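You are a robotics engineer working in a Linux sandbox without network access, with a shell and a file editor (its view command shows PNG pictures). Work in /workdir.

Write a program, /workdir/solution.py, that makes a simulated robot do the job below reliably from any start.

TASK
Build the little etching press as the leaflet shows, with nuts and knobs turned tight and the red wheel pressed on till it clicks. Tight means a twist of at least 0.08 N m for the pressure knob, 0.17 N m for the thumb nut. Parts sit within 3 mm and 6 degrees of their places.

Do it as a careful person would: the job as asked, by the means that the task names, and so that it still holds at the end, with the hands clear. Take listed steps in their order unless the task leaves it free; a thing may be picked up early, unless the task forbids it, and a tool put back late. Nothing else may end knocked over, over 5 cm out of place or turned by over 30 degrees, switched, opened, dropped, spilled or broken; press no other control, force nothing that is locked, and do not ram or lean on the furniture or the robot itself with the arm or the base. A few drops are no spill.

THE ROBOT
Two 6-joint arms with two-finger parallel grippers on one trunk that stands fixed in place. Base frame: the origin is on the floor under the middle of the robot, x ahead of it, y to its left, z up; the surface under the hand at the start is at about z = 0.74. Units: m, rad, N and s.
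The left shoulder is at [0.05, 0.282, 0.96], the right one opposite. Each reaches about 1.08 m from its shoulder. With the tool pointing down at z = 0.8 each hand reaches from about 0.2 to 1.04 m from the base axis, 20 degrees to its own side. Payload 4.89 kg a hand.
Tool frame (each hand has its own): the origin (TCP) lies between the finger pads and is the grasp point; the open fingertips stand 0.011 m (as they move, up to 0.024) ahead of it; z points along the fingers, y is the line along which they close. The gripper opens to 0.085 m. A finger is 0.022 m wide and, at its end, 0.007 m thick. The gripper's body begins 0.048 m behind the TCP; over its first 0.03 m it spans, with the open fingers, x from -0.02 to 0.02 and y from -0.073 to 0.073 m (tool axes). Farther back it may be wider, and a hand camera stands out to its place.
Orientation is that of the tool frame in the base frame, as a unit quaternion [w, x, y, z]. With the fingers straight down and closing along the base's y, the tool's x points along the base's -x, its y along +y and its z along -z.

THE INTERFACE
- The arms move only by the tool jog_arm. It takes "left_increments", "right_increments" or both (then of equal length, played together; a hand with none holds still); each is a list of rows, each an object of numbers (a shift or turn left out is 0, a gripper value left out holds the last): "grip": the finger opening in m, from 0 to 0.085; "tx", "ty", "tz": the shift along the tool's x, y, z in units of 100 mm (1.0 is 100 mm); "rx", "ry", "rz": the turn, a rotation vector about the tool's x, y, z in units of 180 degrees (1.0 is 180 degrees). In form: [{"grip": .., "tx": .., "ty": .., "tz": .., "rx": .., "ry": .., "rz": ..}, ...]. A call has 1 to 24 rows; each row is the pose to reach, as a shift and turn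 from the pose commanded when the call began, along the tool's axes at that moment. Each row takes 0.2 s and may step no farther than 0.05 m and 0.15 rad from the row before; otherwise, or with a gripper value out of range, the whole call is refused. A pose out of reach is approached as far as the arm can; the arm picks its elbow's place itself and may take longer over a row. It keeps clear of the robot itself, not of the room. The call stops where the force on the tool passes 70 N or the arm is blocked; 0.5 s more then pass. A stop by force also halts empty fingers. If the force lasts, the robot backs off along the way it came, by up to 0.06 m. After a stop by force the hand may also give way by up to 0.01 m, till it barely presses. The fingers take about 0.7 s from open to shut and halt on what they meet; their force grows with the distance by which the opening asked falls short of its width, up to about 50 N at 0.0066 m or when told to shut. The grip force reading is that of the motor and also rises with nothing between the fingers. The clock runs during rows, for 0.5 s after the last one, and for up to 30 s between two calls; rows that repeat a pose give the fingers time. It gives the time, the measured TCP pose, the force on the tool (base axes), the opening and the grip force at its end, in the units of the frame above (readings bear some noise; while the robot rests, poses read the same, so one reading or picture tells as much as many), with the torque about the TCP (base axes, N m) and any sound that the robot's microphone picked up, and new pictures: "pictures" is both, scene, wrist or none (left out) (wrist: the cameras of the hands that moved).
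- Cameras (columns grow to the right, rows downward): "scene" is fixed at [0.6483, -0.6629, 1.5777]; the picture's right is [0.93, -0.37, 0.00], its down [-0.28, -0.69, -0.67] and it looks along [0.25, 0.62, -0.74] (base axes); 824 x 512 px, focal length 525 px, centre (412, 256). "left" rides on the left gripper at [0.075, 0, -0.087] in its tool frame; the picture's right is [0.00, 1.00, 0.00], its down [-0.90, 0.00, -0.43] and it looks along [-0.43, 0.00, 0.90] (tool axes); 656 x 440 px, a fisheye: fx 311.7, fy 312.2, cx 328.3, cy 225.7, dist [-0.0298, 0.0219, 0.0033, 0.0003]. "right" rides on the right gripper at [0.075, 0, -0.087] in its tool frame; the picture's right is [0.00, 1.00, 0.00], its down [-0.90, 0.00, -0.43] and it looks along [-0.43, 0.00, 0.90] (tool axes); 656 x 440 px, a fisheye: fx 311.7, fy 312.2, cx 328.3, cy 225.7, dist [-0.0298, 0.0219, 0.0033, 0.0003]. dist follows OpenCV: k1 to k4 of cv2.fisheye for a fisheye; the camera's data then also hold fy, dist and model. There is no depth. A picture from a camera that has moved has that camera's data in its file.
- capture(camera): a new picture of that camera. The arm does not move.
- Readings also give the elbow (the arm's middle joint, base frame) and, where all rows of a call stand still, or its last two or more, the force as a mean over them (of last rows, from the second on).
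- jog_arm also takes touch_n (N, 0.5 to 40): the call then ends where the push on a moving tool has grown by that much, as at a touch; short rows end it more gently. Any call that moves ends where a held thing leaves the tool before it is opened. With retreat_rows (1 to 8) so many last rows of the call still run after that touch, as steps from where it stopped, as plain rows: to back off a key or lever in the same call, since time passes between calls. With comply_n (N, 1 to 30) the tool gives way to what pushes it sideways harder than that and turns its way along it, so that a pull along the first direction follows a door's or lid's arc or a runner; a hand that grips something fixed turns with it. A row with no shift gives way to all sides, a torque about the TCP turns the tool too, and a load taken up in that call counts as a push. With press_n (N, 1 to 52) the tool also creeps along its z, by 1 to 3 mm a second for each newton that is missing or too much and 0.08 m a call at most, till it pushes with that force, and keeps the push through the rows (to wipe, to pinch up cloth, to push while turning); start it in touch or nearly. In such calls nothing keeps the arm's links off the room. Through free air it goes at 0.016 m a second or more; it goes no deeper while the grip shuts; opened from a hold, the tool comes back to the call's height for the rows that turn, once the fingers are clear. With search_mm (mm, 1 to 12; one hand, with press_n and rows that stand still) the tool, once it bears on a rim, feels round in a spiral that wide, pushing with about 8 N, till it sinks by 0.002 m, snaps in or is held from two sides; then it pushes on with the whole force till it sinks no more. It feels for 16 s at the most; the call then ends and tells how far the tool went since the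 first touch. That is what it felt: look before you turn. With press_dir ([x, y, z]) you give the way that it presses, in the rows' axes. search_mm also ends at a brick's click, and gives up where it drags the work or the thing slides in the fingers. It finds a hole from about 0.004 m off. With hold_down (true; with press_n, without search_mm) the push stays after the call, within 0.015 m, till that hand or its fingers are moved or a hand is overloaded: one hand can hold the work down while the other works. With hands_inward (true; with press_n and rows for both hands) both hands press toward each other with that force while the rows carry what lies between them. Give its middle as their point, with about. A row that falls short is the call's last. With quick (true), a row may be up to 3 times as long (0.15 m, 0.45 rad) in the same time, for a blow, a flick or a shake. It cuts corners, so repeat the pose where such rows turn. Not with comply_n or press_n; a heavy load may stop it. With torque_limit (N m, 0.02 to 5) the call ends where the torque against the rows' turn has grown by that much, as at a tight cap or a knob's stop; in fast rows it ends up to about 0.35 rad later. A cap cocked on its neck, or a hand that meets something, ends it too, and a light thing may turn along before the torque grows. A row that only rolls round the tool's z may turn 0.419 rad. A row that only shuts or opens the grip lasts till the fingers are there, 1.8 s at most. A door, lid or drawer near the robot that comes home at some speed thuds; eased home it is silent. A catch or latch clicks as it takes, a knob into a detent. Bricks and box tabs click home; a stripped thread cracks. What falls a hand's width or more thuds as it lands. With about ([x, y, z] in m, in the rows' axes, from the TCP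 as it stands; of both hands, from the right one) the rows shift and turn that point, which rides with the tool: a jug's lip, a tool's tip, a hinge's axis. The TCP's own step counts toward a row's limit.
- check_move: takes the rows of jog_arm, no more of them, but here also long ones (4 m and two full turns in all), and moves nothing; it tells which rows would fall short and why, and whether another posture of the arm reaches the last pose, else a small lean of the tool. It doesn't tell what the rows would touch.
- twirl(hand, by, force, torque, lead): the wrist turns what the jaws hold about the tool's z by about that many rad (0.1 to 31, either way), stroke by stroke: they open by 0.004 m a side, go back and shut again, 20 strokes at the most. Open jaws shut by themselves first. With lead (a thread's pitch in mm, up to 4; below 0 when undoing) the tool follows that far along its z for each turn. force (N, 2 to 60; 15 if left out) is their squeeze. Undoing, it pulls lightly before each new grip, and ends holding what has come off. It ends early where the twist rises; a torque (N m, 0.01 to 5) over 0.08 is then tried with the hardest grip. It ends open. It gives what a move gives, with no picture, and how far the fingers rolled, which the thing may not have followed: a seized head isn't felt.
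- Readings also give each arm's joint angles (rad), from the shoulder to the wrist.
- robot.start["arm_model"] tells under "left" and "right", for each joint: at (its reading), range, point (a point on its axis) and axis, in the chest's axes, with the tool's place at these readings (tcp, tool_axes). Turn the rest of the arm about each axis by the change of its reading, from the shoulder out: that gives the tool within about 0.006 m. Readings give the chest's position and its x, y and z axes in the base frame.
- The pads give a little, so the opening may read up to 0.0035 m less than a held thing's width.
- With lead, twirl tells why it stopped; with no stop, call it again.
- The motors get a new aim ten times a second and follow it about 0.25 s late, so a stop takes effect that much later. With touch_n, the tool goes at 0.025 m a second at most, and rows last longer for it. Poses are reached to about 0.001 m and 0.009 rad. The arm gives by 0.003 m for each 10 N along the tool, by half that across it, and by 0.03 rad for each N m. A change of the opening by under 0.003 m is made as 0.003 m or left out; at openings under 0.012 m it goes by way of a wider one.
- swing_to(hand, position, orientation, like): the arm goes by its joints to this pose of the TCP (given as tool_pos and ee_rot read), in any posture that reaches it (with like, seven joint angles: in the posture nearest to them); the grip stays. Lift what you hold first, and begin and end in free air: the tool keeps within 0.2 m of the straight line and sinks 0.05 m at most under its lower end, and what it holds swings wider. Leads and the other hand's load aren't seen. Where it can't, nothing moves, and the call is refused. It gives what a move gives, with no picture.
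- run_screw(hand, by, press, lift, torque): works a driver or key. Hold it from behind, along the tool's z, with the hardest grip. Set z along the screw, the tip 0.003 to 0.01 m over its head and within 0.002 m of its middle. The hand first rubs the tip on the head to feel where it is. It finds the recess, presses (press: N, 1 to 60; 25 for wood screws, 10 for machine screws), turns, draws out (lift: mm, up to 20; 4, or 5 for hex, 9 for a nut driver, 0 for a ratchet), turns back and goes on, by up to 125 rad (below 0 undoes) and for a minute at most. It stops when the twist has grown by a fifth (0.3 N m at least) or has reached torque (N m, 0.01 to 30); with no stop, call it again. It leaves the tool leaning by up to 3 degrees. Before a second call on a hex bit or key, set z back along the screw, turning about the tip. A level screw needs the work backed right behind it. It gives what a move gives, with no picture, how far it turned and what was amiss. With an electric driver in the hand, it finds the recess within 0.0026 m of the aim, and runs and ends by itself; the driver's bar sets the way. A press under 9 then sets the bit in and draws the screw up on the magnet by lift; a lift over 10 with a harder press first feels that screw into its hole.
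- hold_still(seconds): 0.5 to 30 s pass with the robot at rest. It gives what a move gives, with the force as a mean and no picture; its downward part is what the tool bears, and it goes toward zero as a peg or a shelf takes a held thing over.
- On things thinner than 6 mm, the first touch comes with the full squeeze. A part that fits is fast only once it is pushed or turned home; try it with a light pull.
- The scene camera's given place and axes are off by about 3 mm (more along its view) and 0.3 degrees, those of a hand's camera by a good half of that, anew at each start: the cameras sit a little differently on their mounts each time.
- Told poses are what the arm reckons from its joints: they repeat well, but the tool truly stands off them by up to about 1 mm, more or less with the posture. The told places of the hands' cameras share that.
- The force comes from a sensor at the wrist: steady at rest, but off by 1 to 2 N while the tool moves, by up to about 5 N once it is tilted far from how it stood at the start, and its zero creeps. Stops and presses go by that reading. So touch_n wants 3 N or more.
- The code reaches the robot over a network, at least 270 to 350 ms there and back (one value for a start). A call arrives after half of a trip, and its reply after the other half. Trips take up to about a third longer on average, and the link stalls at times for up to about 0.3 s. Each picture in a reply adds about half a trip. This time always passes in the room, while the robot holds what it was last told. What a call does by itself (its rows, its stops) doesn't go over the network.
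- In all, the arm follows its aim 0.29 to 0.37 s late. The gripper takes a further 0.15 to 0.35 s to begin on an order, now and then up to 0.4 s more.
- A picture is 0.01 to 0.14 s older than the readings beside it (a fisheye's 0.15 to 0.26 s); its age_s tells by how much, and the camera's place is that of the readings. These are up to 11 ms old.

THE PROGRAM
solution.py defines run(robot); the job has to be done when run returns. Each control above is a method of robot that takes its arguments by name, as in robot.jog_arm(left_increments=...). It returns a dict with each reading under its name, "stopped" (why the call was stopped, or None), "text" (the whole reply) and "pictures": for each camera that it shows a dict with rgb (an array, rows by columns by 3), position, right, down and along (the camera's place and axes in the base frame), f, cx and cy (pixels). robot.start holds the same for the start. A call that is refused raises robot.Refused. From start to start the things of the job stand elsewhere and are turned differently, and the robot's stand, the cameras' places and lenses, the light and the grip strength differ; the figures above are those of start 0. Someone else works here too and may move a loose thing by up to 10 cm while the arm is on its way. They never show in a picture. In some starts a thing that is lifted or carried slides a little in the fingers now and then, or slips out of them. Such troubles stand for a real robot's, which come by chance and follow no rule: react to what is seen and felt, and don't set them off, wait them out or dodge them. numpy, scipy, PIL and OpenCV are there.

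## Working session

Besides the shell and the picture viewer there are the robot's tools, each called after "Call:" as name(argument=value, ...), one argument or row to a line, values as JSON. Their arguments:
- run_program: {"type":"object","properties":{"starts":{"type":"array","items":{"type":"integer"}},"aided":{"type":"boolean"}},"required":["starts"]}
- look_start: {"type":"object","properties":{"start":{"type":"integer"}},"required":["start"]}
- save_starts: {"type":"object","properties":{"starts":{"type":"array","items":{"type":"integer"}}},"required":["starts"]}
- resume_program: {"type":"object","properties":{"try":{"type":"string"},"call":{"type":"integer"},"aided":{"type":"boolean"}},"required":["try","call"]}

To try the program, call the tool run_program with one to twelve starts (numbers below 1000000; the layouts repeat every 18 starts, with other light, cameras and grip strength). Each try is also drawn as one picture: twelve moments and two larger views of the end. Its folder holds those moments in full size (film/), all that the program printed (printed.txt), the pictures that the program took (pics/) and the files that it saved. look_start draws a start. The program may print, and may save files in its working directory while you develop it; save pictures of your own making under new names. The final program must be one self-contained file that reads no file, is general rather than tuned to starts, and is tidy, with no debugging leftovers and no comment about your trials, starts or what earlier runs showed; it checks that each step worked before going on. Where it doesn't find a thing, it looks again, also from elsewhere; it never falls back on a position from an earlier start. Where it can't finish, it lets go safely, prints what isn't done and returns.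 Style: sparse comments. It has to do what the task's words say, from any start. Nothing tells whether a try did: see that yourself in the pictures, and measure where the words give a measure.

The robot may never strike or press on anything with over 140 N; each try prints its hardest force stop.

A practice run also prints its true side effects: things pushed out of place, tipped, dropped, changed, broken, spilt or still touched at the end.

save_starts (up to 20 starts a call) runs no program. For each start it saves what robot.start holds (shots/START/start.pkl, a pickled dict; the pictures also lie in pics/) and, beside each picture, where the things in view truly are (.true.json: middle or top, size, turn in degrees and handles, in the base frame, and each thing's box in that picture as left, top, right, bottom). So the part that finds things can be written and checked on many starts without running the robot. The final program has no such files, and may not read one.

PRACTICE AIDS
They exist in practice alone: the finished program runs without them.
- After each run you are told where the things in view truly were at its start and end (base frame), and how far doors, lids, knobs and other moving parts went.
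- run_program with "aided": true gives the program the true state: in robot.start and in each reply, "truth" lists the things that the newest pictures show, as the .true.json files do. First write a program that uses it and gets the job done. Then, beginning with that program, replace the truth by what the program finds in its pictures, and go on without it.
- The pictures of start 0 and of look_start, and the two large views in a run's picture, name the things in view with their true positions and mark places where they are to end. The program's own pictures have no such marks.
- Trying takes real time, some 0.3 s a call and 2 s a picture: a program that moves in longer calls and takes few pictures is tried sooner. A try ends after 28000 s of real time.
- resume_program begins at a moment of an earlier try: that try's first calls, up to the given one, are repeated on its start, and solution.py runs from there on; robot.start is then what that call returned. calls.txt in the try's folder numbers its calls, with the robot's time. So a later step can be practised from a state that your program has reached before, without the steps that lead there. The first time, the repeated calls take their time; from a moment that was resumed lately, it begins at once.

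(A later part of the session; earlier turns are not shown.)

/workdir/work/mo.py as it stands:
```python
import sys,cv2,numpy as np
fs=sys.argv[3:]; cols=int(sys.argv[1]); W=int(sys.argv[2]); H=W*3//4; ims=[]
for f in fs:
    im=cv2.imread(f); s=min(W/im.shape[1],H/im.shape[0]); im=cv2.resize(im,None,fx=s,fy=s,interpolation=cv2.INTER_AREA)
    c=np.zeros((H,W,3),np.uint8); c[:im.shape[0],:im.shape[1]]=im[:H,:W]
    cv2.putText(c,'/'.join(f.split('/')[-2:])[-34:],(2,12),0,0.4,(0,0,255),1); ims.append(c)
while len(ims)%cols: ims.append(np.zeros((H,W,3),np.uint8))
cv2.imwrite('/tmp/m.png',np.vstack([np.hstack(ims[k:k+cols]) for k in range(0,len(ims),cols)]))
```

```bash
cd /workdir; cat src/c_parts.py src/e_plan.py
```

```text
# ---------------------------------------------------------------- the hand

HALF_OUTLINE = np.array([
    [(-11, 42.7, -21), (-11, 42.7, 6)], [(-7, 42.6, 10.8), (7, 42.6, 10.8)], [(10, 44.3, 8.9), (10, 48.3, 9)],
    [(11, 49, 7), (11, 49.1, 2)], [(11, 44.5, -26.5), (11, 49, -26.6)], [(11, 8.2, -49.1), (11, 14.7, -49.1)],
    [(11, 1.3, -50.8), (11, 6.4, -49.5)], [(19.5, 29.4, -49.5), (19.5, 20.9, -59.4)]]) * MM
OPEN_HAND = Wire(np.vstack([HALF_OUTLINE, HALF_OUTLINE * [1, -1, 1]]))


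def mount_error(views):
    """Where the open fingers seem to stand, in views that are given in the tool's frame."""
    freedom = twist((X, Y, Z), (X, Y, Z), 1.5, 0.17)
    starts = [pose(np.array(p) * MM) for p in itertools.product((-2, 2), repeat=3)]
    found = [fit(views[:2], OPEN_HAND, T, freedom, reaches=(12, 6, 3), step=1.5 * MM) for T in starts]
    best = max(found, key=lambda f: f[1])[0]
    return fit(views, OPEN_HAND, pose(best[:3, 3]), freedom, reaches=(3, 3, 2), step=0.5 * MM)


def tip_of(width):
    """How far the fingertips stand ahead of the TCP at this opening."""
    return (np.sqrt(57.5 ** 2 - (width / MM / 2 - 5.7) ** 2) - 33) * MM


def link(a, b, half_x, thickness):
    a, b = np.r_[0, a] * MM, np.r_[0, b] * MM
    half = np.array([half_x * MM, thickness / 2 * MM, np.linalg.norm(b - a) / 2])
    return False, align(Z, unit(b - a)), (a + b) / 2, half, "hand"


@functools.lru_cache(maxsize=None)
def hand_model(width_mm):
    """The hand at this opening, with points on the fingertips and on the rest."""
    h, t = width_mm / 2, tip_of(width_mm * MM) / MM
    tips, rest = [], [box(20, 42, (-90, -48), "hand"), rod(Z, (-245, -92), 39, "hand"),
                      box((-55, -30), 20, (-120, -80), "hand"), box((64, 100), 16, (-113, -80), "hand"),
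                      box((36, 72), 9, (-122, -97), "hand")]
    for s in (-1, 1):
        elbow = (s * (63 + h * 0.12), -62 - h * 0.5)
        tips += [box(11, sorted((s * h, s * (h + 7.5))), (t - 37.5, t), "hand"),
                 box(11, sorted((s * h, s * (h + 13))), (t - 38, t - 6), "hand")]
        rest += [link((s * (h + 4), t - 45), (s * (h + 31), t - 47), 13.5, 14),
                 link((s * (h + 27), t - 45), elbow, 13.5, 12), link(elbow, (s * 35, -80), 10, 16),
                 link((s * (h + 9), t - 50), (s * 13, -77), 19.5, 12)]
    return Shape(tips + rest), Shape(tips).skin(5.5 * MM), Shape(rest).skin(16 * MM)


def hand_at(width):
    return hand_model(int(round(width / MM)))


# ---------------------------------------------------------------- the kit
# All in the axes of the finished press: x along the rollers, away from the wheel; y along the bed; z up.

PAIRS = list(itertools.product((-1, 1), repeat=2))
STUD_TOP = 146 * MM
RACK_TOP, BOARD_TOP, TABLE_TOP = -4.3 * MM, -12 * MM, -21 * MM

BASE = Shape([box(57, 100, (-10, 0), "blue")]
             + [box(29.3, sorted((k * 78, k * 92)), (0, 50), "blue") for k in (-1, 1)]
             + [box(sorted((j * 29.3, j * 35.7)), sorted((k * 78, k * 92)), (0, 55.5), "blue") for j, k in PAIRS]
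             + [rod(Z, (0, 146), 2.8, "steel", (j * 45, k * 40, 0)) for j, k in PAIRS])
HOLDER = Shape([box((-170, -140), (-370, -270), (-12, 8), "rack")]
               + [rod(Z, (7.5, 8.1), 4.8, "dark", (-155, y, 0)) for y in (-350, -290)])
BOARD = Shape([box((-205, 145), 400, (-21, -12), "wood")])
RACKS = Shape([box((45, 95), (y - 18, y + 18), (-12, -7), "rack") for y in (-171, -241)]
              + [box((105 + k * 10.7 - 3, 105 + k * 10.7 + 3), (y - 40, y + 40), (-12, -2), "rack")
                 for y in (200, 335) for k in (-1, 1)]
              + [box((81 + k * 11 - 3, 81 + k * 11 + 3), (-355, -307), (-12, 0), "rack") for k in (-1, 1)])
RESTS = Shape(box((x - 20, x + 20), (270 + k * y - 6, 270 + k * y + 6), (-12, -4), "rack")
              for x, y in ((-152, 50), (-67, 50), (22, 70)) for k in (-1, 1))
TABLE = Shape([box((-265, 500), 900, (-50, -21), "table")])
KEEP_OUT = Shape([(False, turn(Y, 25), np.array([0.262, -0.25, 0.105]), np.array([0.05, 0.3, 0.2]), "air"),
                  box(250, (450, 900), (-19, 60), "air")])
FURNITURE = TABLE + BOARD + HOLDER + RACKS + RESTS


def patch(x, y, z):
    """Points, in mm, where the finger pads may bear."""
    axes = [np.linspace(*span(s), int(np.ptp(span(s)) / 1.5) + 1) for s in (x, y, z)]
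    return np.stack(np.meshgrid(*axes), -1).reshape(-1, 3)


class Hold:
    """A way to close the fingers on a part: along which axis, how wide, and around which points."""

    def __init__(self, axis, width, anchors, bearing, depths, asides=(0,), cost=0.0):
        self.axis, self.width, self.cost = axis, width * MM, cost
        self.anchors, self.bearing = np.array(anchors, float) * MM, bearing * MM
        self.offsets = [(d * MM, u * MM) for d in depths for u in asides]


class Kind:
    """A kind of part: its shape, the ways to hold it, the sides that may lie up, and its symmetry."""

    def __init__(self, name, solids, middle, holds, ups=(Z,), axis=None, flips=True, racked=False):
        self.name, self.shape, self.holds, self.ups, self.racked = name, Shape(solids), holds, ups, racked
        self.middle = np.array(middle, float) * MM
        self.skin = self.shape.skin(4 * MM)
        self.size = np.ptp(self.skin, axis=0).max()
        self.core = Shape((r, R, c, h - 2 * MM, look) for r, R, c, h, look in solids if h.min() > 2 * MM).skin(6 * MM)
        spins = [turn(axis, a) for a in range(0, 360, 15)] if axis is not None else [np.eye(3)]
        self.alike = np.array([pose(R=F @ S) for F in ([np.eye(3), turn(Z, 180)] if flips else [np.eye(3)])
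                               for S in spins])


def slab(name, length, width, height, look, places):
    hold = Hold(X, width, [(0, k * y, height) for y in places for k in (-1, 1)], patch(0, length / 2, (0, height)),
                (1, 2.2, 3.6) if height < 6 else (5, 7, 10))
    return Kind(name, [box(width / 2, length / 2, (0, height), look)], (0, 0, height / 2), [hold], racked=True)


ROLLER = [rod(X, 33, 16, "steel"), rod(X, 37, 9, "steel"), rod(X, 54, 6.5, "steel")]
ROLLER_HOLD = Hold(Y, 32, [(x, 0, 0) for x in (-18, -12, -6, 0, 6, 12, 18)], patch(33, 0, 1.5), (5, 8))
FRAME_LEGS = np.vstack([patch(0, (-52, -8), (60, 119)), patch(0, (8, 52), (60, 119))])
CORNERS = (-6, 0, 6)

FRAME = Kind("side frame",
             [box(7, 7.4, (0, 26), "blue")] + [box(7, sorted((k * 7.4, k * 52)), (0, 119), "blue") for k in (-1, 1)]
             + [rod(Z, (118.5, 119.1), 3.3, "dark", (0, k * 40, 0)) for k in (-1, 1)],
             (0, 0, 57), [Hold(X, 14, [(0, y, 119) for y in (-22, -10, 0, 10, 22)], FRAME_LEGS, (22, 30))], (Z, X))
DRIVE_ROLLER = Kind("drive roller", ROLLER + [rod(X, (-72, -54), 4.8, "brass")], (0, 0, 0), [ROLLER_HOLD],
                    axis=X, flips=False)
TOP_ROLLER = Kind("top roller", ROLLER, (0, 0, 0), [ROLLER_HOLD], axis=X)
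BED = slab("press bed", 210, 56, 8, "brown", (62, 63.5, 65, 105))
GREY_FELT = slab("grey felt", 160, 52, 5, "grey", (70, 73, 76))
CREAM_FELT = slab("cream felt", 160, 52, 5, "cream", (70, 73, 76))
BLOCK = Kind("bearing block",
             [box(7.8, 6.8, (0, 22), "brass"), rod(Z, (21.5, 22.1), 4, "slate")]
             + [box(sorted((k * 7.8, k * 10.5)), 13, (4, 22), "brass") for k in (-1, 1)], (0, 0, 12),
             [Hold(X, 21, [(0, 0, 13)], patch(0, 13, (4, 22)), (-3, -1, 1, 4, 7), CORNERS),
              Hold(Y, 26, [(0, 0, 13)], np.vstack([patch((k * 9, k * 9), 0, (4, 22)) for k in (-1, 1)]),
                   (-1, 1, 4, 7), (-4, 0, 4), 1.0)], (Z, X, Y, -Z))
BAR = Kind("bridge bar",
           [box(9, 52, (0, 12), "steel"), rod(Z, (11.5, 12.05), 8, "brass"), rod(Z, (11.5, 12.1), 4, "dark")]
           + [rod(Z, (11.5, 12.1), 3.7, "dark", (0, k * 40, 0)) for k in (-1, 1)], (0, 0, 6),
           [Hold(X, 18, [(0, y, 6) for y in (-54, -40, -20, 0, 20, 40, 54)], patch(0, 52, (0, 12)), (-1, 1.5, 4), CORNERS)],
           (Z, X, -Z))
NUT = Kind("thumb nut",
           [rod(Z, (4, 13), 12.4, "brass"), rod(Z, (0, 4), 7, "brass"), rod(Z, (12.5, 13.1), 2.9, "dark"),
            rod(Z, (-0.1, 0.5), 2.9, "dark")], (0, 0, 8),
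           [Hold(X, 24.4, [(0, 0, 8.5)], patch(0, 1.5, (4, 13)), (2, 3.5, 5, 6.7, 9), CORNERS)], (Z, X, -Z), Z, False)
KNOB = Kind("pressure knob",
            [rod(Z, (32, 46), 13.3, "black"), rod(Z, (18, 32), 6, "steel"), rod(Z, (0, 18), 3.7, "steel")], (0, 0, 30),
            [Hold(X, 26.6, [(0, 0, 39)], patch(0, 1.5, (32, 46)), (2, 4, 6, 9), CORNERS)],
            (Z, X + 0.29 * Z, -Z), Z, False)
WHEEL = Kind("red wheel", [rod(X, 7, 26.9, "red"), rod(X, (-8.5, 0), 9, "brass")], (0, 0, 0),
             [Hold(Y, 54, [(0, 0, 0)], patch(7, 0, 1.5), (5, 8, 11), CORNERS)], (Z, -X, X), X, False)


# ---------------------------------------------------------------- planning

DOWN = np.diag([-1.0, 1.0, -1.0])
LEANS = sorted({s * a for a in (0, 8, 15, 22, 30, 38, 45, 52, 60, 75, 90, 105, 120, 135, 150, 165, 180)
                for s in (-1, 1)} - {-180})
HOVER = 0.04


class Part:
    def __init__(self, kind, T):
        self.kind, self.T, self.way, self.built, self.doubted = kind, T, Z * HOVER, False, False
        self.grip = self.width = self.origin = None

    @property
    def middle(self):
        return apply(self.T, self.kind.middle)

    @property
    def shape(self):
        return self.kind.shape.at(self.T)


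class Room:
    """Everything that a hand has to keep clear of."""

    def __init__(self, shape):
        self.shape = shape
        small = Shape(s for s in shape.solids if s[4] not in ("air", "table", "wood") and s[3].min() > 0.6 * MM)
        self.points = small.edges(np.array([0.0, 0.0, 1.0]), 6 * MM)[0]

    def clearance(self, T, opening, load=None):
        """Free space around the hand at this pose, and around the points that it carries."""
        hand, tips, rest = hand_at(opening)
        centre = apply(T, [0, 0, -0.05])
        close = self.points[np.linalg.norm(self.points - centre, axis=1) < 0.16]
        free = min(0.05, self.shape.near(T[:3, 3], 0.11).distance(apply(T, tips)).min(),
                   self.shape.near(centre, 0.17).distance(apply(T, rest)).min() - 1.5 * MM)
        if len(close):
            free = min(free, hand.distance(apply(inverse(T), close)).min())
        if load is not None:
            free = min(free, self.shape.near(T[:3, 3], 0.25).distance(apply(T, load)).min())
        return free

    def along(self, path, opening, load, needs):
        """Whether each pose of a path has the free space it needs."""
        spare, last = -1.0, path[0]
        for T, need in zip(path, needs):
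            far, wide = gap(last, T)
            spare, last = spare - far - 0.17 * wide, T
            if spare < need:
                spare = self.clearance(T, opening, load)
                if spare < need:
                    return False
        return True


def joint_path(arm, start, goal, step):
    qa, qb = arm.joints_for(start), arm.joints_for(goal)
    qa = arm.q if np.isnan(qa[0]) else qa
    coarse = [arm.links_at(qa + (qb - qa) * s)[0] for s in np.linspace(0, 1, 9)]
    size = np.array([gap(a, b) for a, b in zip(coarse, coarse[1:])]).max(0) * 8
    count = int(max(size[0] / step, size[1] / (step * 3.2))) + 1
    return [arm.links_at(qa + (qb - qa) * k / count)[0] for k in range(1, count)] + [goal]


EXITS = [0 * Z] + [Z * rise for rise in (0.03, 0.07, 0.12, 0.17, 0.23, 0.29)] + [
    way * rise for way in (Z - 0.5 * X, Z - 1.5 * X, Z - 0.5 * Y, Z + 0.5 * Y) for rise in (0.04, 0.1, 0.2)]


def route(arm, room, goal, opening, step):
    """Poses that lead clear of everything to the goal: out, across and in."""
    load = None if arm.part is None else apply(inverse(arm.part.grip), arm.part.kind.shape.skin(9 * MM))
    ends = [(T[:3, 3], room.clearance(T, opening, load) - MM) for T in (arm.aim, goal)]

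    def free(path, slope):
        needs = [min(0.012, *(c + slope * np.linalg.norm(T[:3, 3] - p) for p, c in ends)) for T in path]
        return room.along(path, opening, load, needs)

    @functools.lru_cache(maxsize=None)
    def outside(end, k, slope):
        foot = (arm.aim, goal)[end]
        top = arm.drawn_in(shifted(foot, EXITS[k])) if k else foot
        return top if top is not None and (not k or free(arm.line(top, 0.01, foot), slope)) else None

    pairs = sorted(itertools.product(range(len(EXITS)), repeat=2), key=lambda ks: sum(np.abs(EXITS[k]).sum() for k in ks))
    for slope, (j, k) in itertools.product((0.2, 0.02), pairs):
        first, last = outside(0, j, slope), outside(1, k, slope)
        if first is not None and last is not None and free(joint_path(arm, first, last, 0.012), slope):
            out = arm.line(first, step) + [first] if j else []
            into = [last] + arm.line(goal, step, last) if k else []
            return out + joint_path(arm, first, last, step) + into
    raise Trouble("no free way for the arm")


@functools.lru_cache(maxsize=None)
def grips_of(kind):
    """Poses of the hand in the part's frame, their widths, and how poorly they hold."""
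    found = []
    for hold in kind.holds:
        tip = tip_of(hold.width)
        rest = hand_at(hold.width)[2]
        for anchor, lean, (depth, aside) in itertools.product(hold.anchors, LEANS, hold.offsets):
            z = turn(hold.axis, lean) @ -Z
            x = np.cross(hold.axis, z)
            G = pose(anchor - z * (tip - depth) - x * aside, np.array([x, hold.axis, z]).T)
            on = apply(inverse(G), hold.bearing)[:, ::2]
            on = on[(np.abs(on[:, 0]) < 11 * MM) & (on[:, 1] < tip) & (on[:, 1] > tip - 37 * MM)]
            if len(on) < 6:
                continue
            spread = np.linalg.norm(on.std(0)) / MM
            lever = np.linalg.norm(on.mean(0) - apply(inverse(G), kind.middle)[::2]) / MM
            off_pad = np.abs(on[:, 0].mean()) / MM
            cost = hold.cost + (5 + lever / 8) / spread + off_pad / 12 + 8 / len(on)
            if spread > 1.5 and kind.shape.distance(apply(G, rest)).min() > 3 * MM:
                found += [(G, hold.width, cost), (G @ pose(R=turn(Z, 180)), hold.width, cost)]
    return tuple(np.array(a) for a in zip(*found))


def strain(arm, hands, *ways):
    """How awkward these poses of the hand are, there and shifted along each way; infinite if out of reach."""
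    lean = np.degrees(np.arccos(np.clip(-hands[..., 2, 2], -1, 1)))
    cost = np.where(lean < 77, (lean / 45) ** 2 + 6 * hands[..., 2, 1] ** 2, np.inf)
    for way in (0 * Z,) + ways:
        moved = hands.copy()
        moved[..., :3, 3] += way
        q = arm.joints_for(moved)
        cost = cost + 4 * np.maximum(0.6 - q[..., 2], 0) + 0.04 * q[..., 5] ** 2 + np.maximum(np.abs(q[..., 5]) - 2.5, 0)
    return np.where(np.isnan(cost), np.inf, cost)


class Stop:
    """Where a part is taken or left: its possible poses there, and the straight way in from free space."""

    def __init__(self, poses, way, spare, margin=1.0 * MM):
        self.poses, self.way, self.spare, self.margin = np.array(poses), way, spare, margin

    def costs(self, arm, room, grips, widths):
        hands = self.poses[None] @ grips[:, None]
        cost = strain(arm, hands, self.way)
        ok = np.nonzero(np.isfinite(cost))
        if len(ok[0]):
            w = widths[ok[0]][:, None]
            corners = np.array([(x * 11 * MM, y, 1) for x, y in PAIRS]) * np.stack(
                [np.ones_like(w), w / 2 + 5 * MM, tip_of(w)], -1)
            points = corners @ hands[ok][:, :3, :3].swapaxes(1, 2) + hands[ok][:, None, :3, 3]
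            near = room.shape.near(points.mean((0, 1)), np.ptp(points, axis=(0, 1)).max())
            free = np.concatenate([near.distance(p) for p in np.array_split(points.reshape(-1, 3), len(w) // 900 + 1)])
            free = free.reshape(-1, 4).min(1)
            cost[ok] += np.where(free > self.margin, np.maximum(0, 1.5 - free / 0.002), np.inf)
        return hands, cost

    def opening(self, room, hand, width):
        """The widest opening with which the hand gets in and out here, or None."""
        path = [shifted(hand, self.way * s) for s in np.linspace(0, 1, int(np.linalg.norm(self.way) / 0.008) + 2)]
        needs = [self.margin] * len(path)
        if room.along(path, width, None, needs):
            return next((width + s for s in self.spare if room.along(path, width + s, None, needs)), None)
        return None


Visit = collections.namedtuple("Visit", "T way opening")
Plan = collections.namedtuple("Plan", "cost arm grip width visits")


def plan_grip(arms, room, choices, stops):
    """The best arm and grip that suit all the stops, or None."""
    grips, widths, base = choices
    tables = [[stop.costs(arm, room, grips, widths) for stop in stops] for arm in arms]
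    totals = np.array([base + sum(cost.min(1) for _, cost in table) for table in tables])
    checked = {}
    for _ in range(5000):
        a, g = np.unravel_index(totals.argmin(), totals.shape)
        if not np.isfinite(totals[a, g]):
            break
        visits = []
        for s, (stop, (hands, cost)) in enumerate(zip(stops, tables[a])):
            k = cost[g].argmin()
            key = (s, np.round(hands[g, k], 5).tobytes())
            if key not in checked:
                checked[key] = stop.opening(room, hands[g, k], widths[g])
            if checked[key] is None:
                cost[g, k] = np.inf
                totals[a, g] = base[g] + sum(c[g].min() for _, c in tables[a])
                break
            visits.append(Visit(stop.poses[k], stop.way, checked[key]))
        else:
            return Plan(totals[a, g], arms[a], grips[g], widths[g], visits)
    return None
```

```bash
cd /workdir; cat work/lg.sh; cat work/devtools.py work/tail_full.py work/tail_part.py work/tail_w.py work/build.py; for r in 023_start4 023_start5 023_start7; do echo == $r; grep -n "step 3" runs/$r/log.txt | head -3; done
```

```text
#!/bin/bash
# lg.sh run from_step to_step
awk "/\] step $2\$/{p=1} /\] step $3\$/{p=0} p" /workdir/runs/$1/log.txt | grep -v "\] found" | sed 's/ *the force on the tool changed by as mu[a-z]*/ TOUCH/;s/ *the torque grew by the amount asked; th[a-z]*/ TORQUE/;s/stopped in row . ([a-z]* hand): //;s/; the commanded.*//' | cut -c1-130
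import pickle, base64, zlib, time
np.set_printoptions(precision=2,suppress=True,linewidth=170)
class Spy:
    def __init__(s,robot): s.robot=robot; s.start=robot.start; s.Refused=robot.Refused; s.n=0; s.loud=False; s.t=robot.start['time_s']
    def __getattr__(s,name):
        f=getattr(s.robot,name)
        def call(**kw):
            r=f(**kw); s.n+=1; s.t=r.get('time_s',s.t)
            if s.loud: print('   #',s.n,name,{k:(len(v) if isinstance(v,list) and 'incr' in k else v) for k,v in kw.items()},'\n     ',' | '.join(l for l in r['text'].splitlines() if not l.startswith(('chest','left_joint','right_joint','left_elbow','right_elbow','left joints','right joints','left_ee','right_ee','time_s')) and not l.startswith('left_' if 'right_increments' in kw or kw.get('hand')=='right' else 'right_')))
            return r
        return call
def pack_view(v): return dict(camera=getattr(v,'camera',None),T=v.T,tool=getattr(v,'tool',None),focal=v.focal,centre=v.centre,lens=v.lens,rgb=v.rgb.astype(np.uint8))
def overlay(view, shapes, zoom=3, pad=14, others=None, gamma=0.8, step=1.5e-3, size=(640,480)):
    pts=[view.project(s.outline(view,sum(shapes[:k]+shapes[k+1:],others) if others else (sum((shapes[:k]+shapes[k+1:])[1:],(shapes[:k]+shapes[k+1:])[0]) if len(shapes)>1 else None),step)[0]) for k,s in enumerate(shapes)]
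    allp=np.vstack(pts)
    if not len(allp): allp=np.array([[0,0],[655,439.]])
    lo=np.maximum(allp.min(0)-pad,0).astype(int); hi=np.minimum(allp.max(0)+pad,view.rgb.shape[1::-1]).astype(int)
    zoom=min(size[0]/(hi-lo)[0],size[1]/(hi-lo)[1],6)
    im=(255*(view.rgb[lo[1]:hi[1],lo[0]:hi[0]]/255)**gamma).astype(np.uint8)
    im=cv2.resize(im,None,fx=zoom,fy=zoom,interpolation=cv2.INTER_CUBIC)
    for k,p in enumerate(pts):
        for u in (p-lo+0.5)*zoom-0.5: cv2.circle(im,(int(u[0]*16),int(u[1]*16)),10,[(0,255,0),(255,0,255),(0,255,255),(255,0,0)][k%4],-1,cv2.LINE_AA,4)
    return im
SPY=[None]; COUNT=[0]; LOG=open('log.txt','w')
def note(*words,view=None,shapes=None,others=None,builder=None,survey=None):
    n=SPY[0].n if SPY[0] else 0
    t0=time.process_time()
    print(f'[{n} {SPY[0].t if SPY[0] else 0:.0f}s]',*[f'{w:.2f}' if isinstance(w,(float,np.floating)) else w for w in words],flush=True,file=LOG)
    if view is not None:
        COUNT[0]+=1
        cv2.imwrite(f'o_{n:03d}_{COUNT[0]:03d}_{words[0]}.jpg',overlay(view,shapes,others=others)[...,::-1],[1,92])
        pickle.dump(dict(pack_view(view),rgb=cv2.imencode('.jpg',view.rgb.astype(np.uint8),[1,97])[1],hand=view.hand.solids,shapes=[s.solids for s in shapes],others=others and others.solids),open(f'v_{n:03d}_{COUNT[0]:03d}_{words[0]}.pkl','wb'))
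    if builder is not None: dump(builder,'_'.join(map(str,words)))
    if survey is not None: pickle.dump([dict(pack_view(v),rgb=cv2.imencode('.jpg',v.rgb.astype(np.uint8),[1,97])[1]) for v in survey],open(f'survey_{n:03d}.pkl','wb'))
KINDS={k.name:k for k in (FRAME,DRIVE_ROLLER,TOP_ROLLER,BED,GREY_FELT,CREAM_FELT,BLOCK,BAR,NUT,KNOB,WHEEL)}
def dump(B,name):
    b=B.bench
    d=dict(P=b.P,B=b.B,surveys=b.surveys,todo=len(B.todo),failures=B.failures,in_doubt=B.in_doubt or name=='trouble',
           parts=[(p.kind.name,{k:(tuple(v) if k=='origin' and v else v) for k,v in p.__dict__.items() if k!='kind'}) for p in b.parts],
           arms=[dict(aim=a.aim,mount=a.mount,root=a.root,limits=a.limits,opening=a.opening,clicked=a.clicked,part=None if a.part is None else b.parts.index(a.part)) for a in b.arms],n=SPY[0].n)
    pickle.dump(d,open(f'st_{SPY[0].n:03d}_{name}.pkl','wb'))
def restore(robot,d=None):
    d=d or pickle.loads(zlib.decompress(base64.b64decode(STATE)))
    spy=SPY[0]=Spy(robot); spy.n=d['n']
    b=object.__new__(Bench); b.P,b.B,b.surveys=d['P'],d['B'],d['surveys']; b.parts=[]; b.arms=[]
    for name,v in d['parts']:
        p=Part(KINDS[name],None); p.__dict__.update(v); b.parts.append(p)
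        if p.origin: p.origin=Visit(*p.origin)
    for name,v in zip(('left','right'),d['arms']):
        a=object.__new__(Arm); a.robot,a.name,a.side=spy,name,1 if name=='right' else -1
        a.clicked=False; a.__dict__.update(v); a.part=None if v['part'] is None else b.parts[v['part']]; a.read(robot.start); b.arms.append(a)
    B=Builder(b); B.todo=STEPS[len(STEPS)-d['todo']:]; B.failures,B.in_doubt=d['failures'],d['in_doubt']
    return B
_run=run
_print=print
def print(*a,file=None,**k):
    _print(*a,**dict(k,flush=True),file=LOG)
    if file is None: _print(f'[{SPY[0].n}]',*a)
def run(robot):
    import traceback
    SPY[0]=Spy(robot)
    if STATE:
        B=restore(robot); globals()['Builder']=lambda bench: B; globals()['Bench']=lambda robot: None
    try: _run(SPY[0])
    except Exception: print('CRASH',traceback.format_exc()[-900:])
    print('cpu',round(time.process_time()),'time',SPY[0].t)
_run=run
_print=print
def print(*a,file=None,**k):
    _print(*a,**dict(k,flush=True),file=LOG)
    if file is None: _print(f'[{SPY[0].n}]',*a)
def run(robot):
    import traceback
    SPY[0]=Spy(robot)
    if STATE:
        B=restore(robot); globals()['Builder']=lambda bench: B; globals()['Bench']=lambda robot: None
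    try: _run(SPY[0])
    except Exception: print('CRASH',traceback.format_exc()[-900:])
    print('cpu',round(time.process_time()),'time',SPY[0].t)

_install=Builder.install
def install(self,step):
    if step.pitch: self.todo=self.todo[:1]; return
    _install(self,step)
Builder.install=install
_run=run
_print=print
def print(*a,file=None,**k):
    _print(*a,**dict(k,flush=True),file=LOG)
    if file is None: _print(f'[{SPY[0].n}]',*a)
def run(robot):
    import traceback
    SPY[0]=Spy(robot)
    if STATE:
        B=restore(robot); globals()['Builder']=lambda bench: B; globals()['Bench']=lambda robot: None
    try: _run(SPY[0])
    except Exception: print('CRASH',traceback.format_exc()[-900:])
    print('cpu',round(time.process_time()),'time',SPY[0].t)
_install=Builder.install
def install(self,step):
    if 4<=STEPS.index(step)<17: return
    _install(self,step)
Builder.install=install
"""python3 build.py [tail.py [state.pkl]] -> solution.py"""
import sys, glob, base64, zlib
src=''.join(open(f).read() for f in sorted(glob.glob('/workdir/src/[a-y]_*.py')))
if len(sys.argv)>1:
    blob=base64.b64encode(zlib.compress(open(sys.argv[2],'rb').read())).decode() if len(sys.argv)>2 else ''
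    src+='\n\nSTATE=%r\n'%blob+open('/workdir/work/devtools.py').read()+'\n'+open(sys.argv[1]).read()
compile(src,'solution.py','exec')
open('/workdir/solution.py','w').write(src)
print(len(src.splitlines()),'lines')
== 023_start4
47:[57 195s] step 3
== 023_start5
47:[56 187s] step 3
== 023_start7
53:[63 221s] step 3
64:[91 306s] step 3
81:[128 442s] step 3
```

```bash
cd /workdir; for r in 022_start4 023_start4 023_start5 023_start7; do echo == $r; awk '/step 3/{f=1} f{print}' runs/$r/log.txt | cut -c1-200 | head -42; done
```

```text
== 022_start4
== 023_start4
[57 195s] step 3
[57 195s] plan press bed 2.83 left [15, 15] [  0.   -68.36  20.56] [72, 70]
[60 212s] hover press bed 0.68 [ 0.02 -0.61  0.  ] 0.09
[63 219s] closed 56.00 56.00 [ 0.15 -0.05 -0.32] [0.  0.  0.2]
[65 226s] held 0.74 0.74 [-0.79 -0.07  0.96] [ 0.04 -0.51 -0.44]
[65 226s] press 0.62 [-0.77 -0.53 -0.75] [ 0.   -0.01 -0.09] [0.95 0.47 0.  ]
[67 232s] lowered None [ 0.63 -0.15 -0.15] [0.4 1.1 5.7] [-0.4   0.08  0.01]
[68 238s] wagged [ 0.18 -0.76  2.95] [ 2.19 -0.27  0.39] [-1.   1.1  6.1] [-0.07 -0.12  0.11]
[71 242s] press 0.56 [-0.55 -0.21 -0.38] [-0.02 -0.02  0.1 ] [0.66 0.26 0.  ]
[71 242s] inspect 0.56 [ 0.7 -1.3  0. ] 0.20
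[71 242s] step 4
[71 242s] step 5
[71 242s] step 6
[71 242s] step 7
[71 242s] step 8
[71 242s] step 9
[71 242s] step 10
[71 242s] step 11
[71 242s] step 12
[71 242s] step 13
[71 242s] step 14
[71 242s] step 15
[71 242s] step 16
[71 242s] step 17
[71 242s] plan red wheel 2.16 right [8, 8] [-7.25  0.    8.48] [70, 61]
[73 254s] hover red wheel 0.61 [ 0.79 -0.27  0.  ] 0.35
[76 261s] closed 53.60 54.00 [ 0.07  0.16 -0.28] [-0.9 -0.6  0.7]
[78 272s] held 0.62 0.62 [-0.36 -0.    0.14] [0.01 0.17 0.09]
[78 272s] press 0.44 [0.89 0.3  0.05] [-0.   -0.02  0.03] [0.44 0.17 0.  ]
[80 276s] lowered None [1.94 0.48 0.  ] [-8.8 -1.  -0.5] [ 0.02 -0.16 -0.01]
[81 278s] pushed 14 [0.2 0.3 0.1] [-15.5  -1.9  -0.7] None
[84 290s] held down [ 0.32  0.71 -0.73] [-7.3  1.5 30.9]
[85 292s] pushed 20 [ 0.7  1.  -0.5] [-20.1  -2.9   2.2] None
[86 294s] pushed 26 [ 1.8  0.8 -0.4] [-25.4  -5.4   3.3] snap
[91 306s] press 0.54 [2.03 0.39 0.33] [ 0.05 -0.03 -0.08] [0.8 0.3 0. ]
[91 306s] inspect 0.37 [1.96 0.   0.  ] 0.00
The press is built.
cpu 83 time 314.9
== 023_start5
[56 187s] step 3
[56 187s] plan press bed 2.81 left [15, 15] [ 0.   68.36 20.56] [72, 70]
[58 201s] hover press bed 0.77 [-0.88 -0.72  0.  ] 0.03
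[61 207s] closed 56.00 56.00 [-0.49  0.16  0.19] [ 0.9 -1.2  0.6]
[63 214s] held 0.56 0.56 [-0.78 -0.03  1.  ] [-0.06 -0.12 -0.31]
[63 214s] press 0.49 [-0.74 -0.4  -0.35] [-0.09  0.06  0.16] [0.28 0.23 0.  ]
[65 220s] lowered None [ 0.2  -0.22 -0.99] [-1.4 -0.9  4.8] [ 0.2  -0.13 -0.03]
[66 225s] wagged [ 0.55 -0.96  2.91] [ 1.72 -0.26  0.21] [ 0.4 -0.2  5.4] [-0.25  0.21  0.07]
[69 229s] press 0.54 [-0.28 -0.39 -0.19] [-0.06  0.11  0.01] [-0.08 -0.02  0.  ]
[69 229s] inspect 0.54 [-0.03  0.57  0.  ] 2.65
[72 237s] closed 56.00 56.00 [-0.16 -0.38 -1.07] [-0.2  0.1  1.6]
[75 240s] lowered None [0.49 0.07 1.58] [-2.4  1.9  9.1] [-0.28  0.15 -0.12]
[76 245s] wagged [-0.36 -0.73  4.98] [1.92 0.32 0.01] [-1.9  1.5  8.3] [-0.08  0.46 -0.14]
[79 248s] press 0.53 [ 0.05 -0.44 -0.24] [-0.06  0.11  0.06] [-0.23 -0.2   0.  ]
[79 248s] inspect 0.55 [-0.48 -0.07  0.  ] 1.47
[79 248s] step 4
[79 248s] step 5
[79 248s] step 6
[79 248s] step 7
[79 248s] step 8
[79 248s] step 9
[79 248s] step 10
[79 248s] step 11
[79 248s] step 12
[79 248s] step 13
[79 248s] step 14
[79 248s] step 15
[79 248s] step 16
[79 248s] step 17
[79 248s] plan red wheel 2.16 right [8, 8] [-7.25  0.    8.48] [70, 61]
[81 261s] hover red wheel 0.48 [-1.96 -0.18  0.  ] 0.46
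[84 267s] closed 54.00 54.00 [-0.17 -0.18 -0.44] [ 0.1 -0.8  0. ]
[86 278s] held 0.53 0.53 [-1.26  0.05  1.79] [ 0.02 -0.61  0.18]
[86 278s] press 0.45 [-0.24  0.69 -1.43] [ 0.04  0.02 -0.02] [-0.25 -0.39  0.  ]
[88 282s] lowered None [1.55 0.06 0.24] [-7.  -0.7 -0.6] [0.08 0.01 0.04]
[89 284s] pushed 14 [ 0.4  0.  -0.5] [-12.8  -1.1  -0.1] None
[92 295s] held down [ 0.39 -0.03 -0.91] [-7.8  2.7 29.8]
[93 297s] pushed 20 [1.8 0.7 0. ] [-19.7  -3.1   3.2] snap
[98 309s] press 0.51 [ 1.35  0.17 -1.06] [ 0.04 -0.   -0.08] [-0.35 -0.12  0.  ]
[98 309s] inspect 0.37 [1.13 0.   0.  ] 0.00
The press is built.
cpu 82 time 316.9
== 023_start7
[63 221s] step 3
[63 221s] plan press bed 2.83 left [15, 15] [  0.   -68.36  20.56] [72, 70]
[66 237s] hover press bed 0.66 [ 0.42 -0.44  0.  ] 0.21
[69 244s] closed 56.00 56.00 [-0.1   0.3   0.56] [ 0.9 -0.4  0.4]
press bed: the left arm was stopped in row 10 (left hand): the held thing left the tool; the commanded pose is now the measured one
[71 249s] trouble
[91 306s] found press bed 0.45 0.51 [ 23.88 221.87  -0.43] 0.00
[91 306s] found top roller 0.35 0.36 [  71.29 -241.59    4.05] 0.00
[91 306s] found thumb nut 0.35 0.37 [-218.55 -161.43   -8.64] 90.00
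[91 306s] found pressure knob 0.30 0.34 [-188.62 -353.17    0.1 ] 73.83
[91 306s] stock 15 15 ['press bed', 'top roller', 'thumb nut', 'pressure knob']
[91 306s] step 3
[91 306s] plan press bed 3.03 left [15, 15] [ 0.   68.88 22.49] [72, 70]
[93 346s] hover press bed 0.46 [ 0.57 -0.64  0.  ] 1.34
[96 352s] closed 56.00 56.00 [ 0.22 -0.46  0.31] [0.7 0.4 0.2]
[98 360s] held 0.49 0.39 [1.22 0.   5.58] [ 0.1  -3.03 -0.02]
[98 360s] press 0.46 [-0.28 -0.26  0.19] [-0.04  0.03  0.04] [ 0.45 -0.06  0.  ]
[100 366s] lowered None [-0.01 -0.05 -1.21] [0.1 0.4 4.1] [-0.03  0.22  0.04]
[101 371s] wagged [-0.41 -0.51  2.59] [ 2.28 -0.12  0.2 ] [ 0.6 -0.1  4.1] [-0.16  0.3   0.07]
[104 374s] press 0.51 [-0.28 -0.02  0.2 ] [-0.02  0.04 -0.02] [ 0.31 -0.21  0.  ]
[104 374s] inspect 0.50 [-0.32  0.89  0.02] 5.09
[107 382s] closed 16.00 56.00 [11.05  1.81 10.54] [31.8  0.1 13.9]
press bed: the fingers did not take it as they should
[107 382s] trouble
[128 442s] found top roller 0.35 0.35 [  71.01 -241.64    4.29] 0.00
[128 442s] found pressure knob 0.35 0.35 [ -70.79 -239.38    0.32] 73.83
[128 442s] found thumb nut 0.35 0.37 [-218.33 -161.39   -8.67] 90.00
[128 442s] stock 15 15 ['top roller', 'thumb nut', 'pressure knob']
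[128 442s] step 3
[128 442s] plan press bed 5.55 left [16, 15] [   0.   -101.64   20.56] [72, 70]
[130 482s] hover press bed 0.52 [ 0.4  -0.18  0.  ] 0.26
[133 490s] closed 56.50 56.00 [ 0.57  0.1  -0.04] [ 0.4  0.5 -0.1]
[135 494s] held 0.45 0.45 [-1.34  0.18  1.35] [-0.12  0.94  0.17]
[135 494s] press lost 0.21 0.46 [-3.47  2.45  0.  ]
[137 501s] lowered None [ 0.48 -0.03  0.63] [-1.   1.2  7. ] [-0.07  0.28  0.  ]
[138 506s] wagged [ 0.76 -1.09  4.53] [1.66 0.18 0.01] [-1.6  1.5  8.2] [-0.32  0.22  0.03]
[141 509s] press 0.45 [ 0.89 -1.14 -0.75] [ 0.02 -0.05  0.09] [-3.33  2.24  0.  ]
[141 509s] inspect 0.58 [-0.99  0.91  0.  ] 1.19
[141 509s] step 4
[141 509s] step 5
[141 509s] step 6
[141 509s] step 7
```

```bash
cd /workdir; ls runs/023_start7/o_* runs/023_start5/o_* | tr '\n' ' '; python3 work/mo.py 3 560 runs/023_start7/o_098*held.jpg runs/023_start7/o_104*inspect.jpg runs/023_start7/o_135*held.jpg runs/023_start5/o_063*held.jpg runs/023_start5/o_069*inspect.jpg runs/023_start5/o_079*inspect.jpg
```

```text
runs/023_start5/o_022_001_hover.jpg runs/023_start5/o_027_002_held.jpg runs/023_start5/o_032_003_inspect.jpg runs/023_start5/o_034_004_hover.jpg runs/023_start5/o_039_005_held.jpg runs/023_start5/o_044_006_inspect.jpg runs/023_start5/o_046_007_hover.jpg runs/023_start5/o_051_008_held.jpg runs/023_start5/o_056_009_inspect.jpg runs/023_start5/o_058_010_hover.jpg runs/023_start5/o_063_011_held.jpg runs/023_start5/o_069_012_inspect.jpg runs/023_start5/o_079_013_inspect.jpg runs/023_start5/o_081_014_hover.jpg runs/023_start5/o_086_015_held.jpg runs/023_start5/o_098_016_inspect.jpg runs/023_start7/o_022_001_hover.jpg runs/023_start7/o_027_002_held.jpg runs/023_start7/o_035_003_inspect.jpg runs/023_start7/o_036_004_hover.jpg runs/023_start7/o_042_005_held.jpg runs/023_start7/o_050_006_inspect.jpg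 runs/023_start7/o_053_007_hover.jpg runs/023_start7/o_058_008_held.jpg runs/023_start7/o_063_009_inspect.jpg runs/023_start7/o_066_010_hover.jpg runs/023_start7/o_093_011_hover.jpg runs/023_start7/o_098_012_held.jpg runs/023_start7/o_104_013_inspect.jpg runs/023_start7/o_130_014_hover.jpg runs/023_start7/o_135_015_held.jpg runs/023_start7/o_141_016_inspect.jpg runs/023_start7/o_143_017_hover.jpg runs/023_start7/o_149_018_held.jpg runs/023_start7/o_165_019_inspect.jpg 
```

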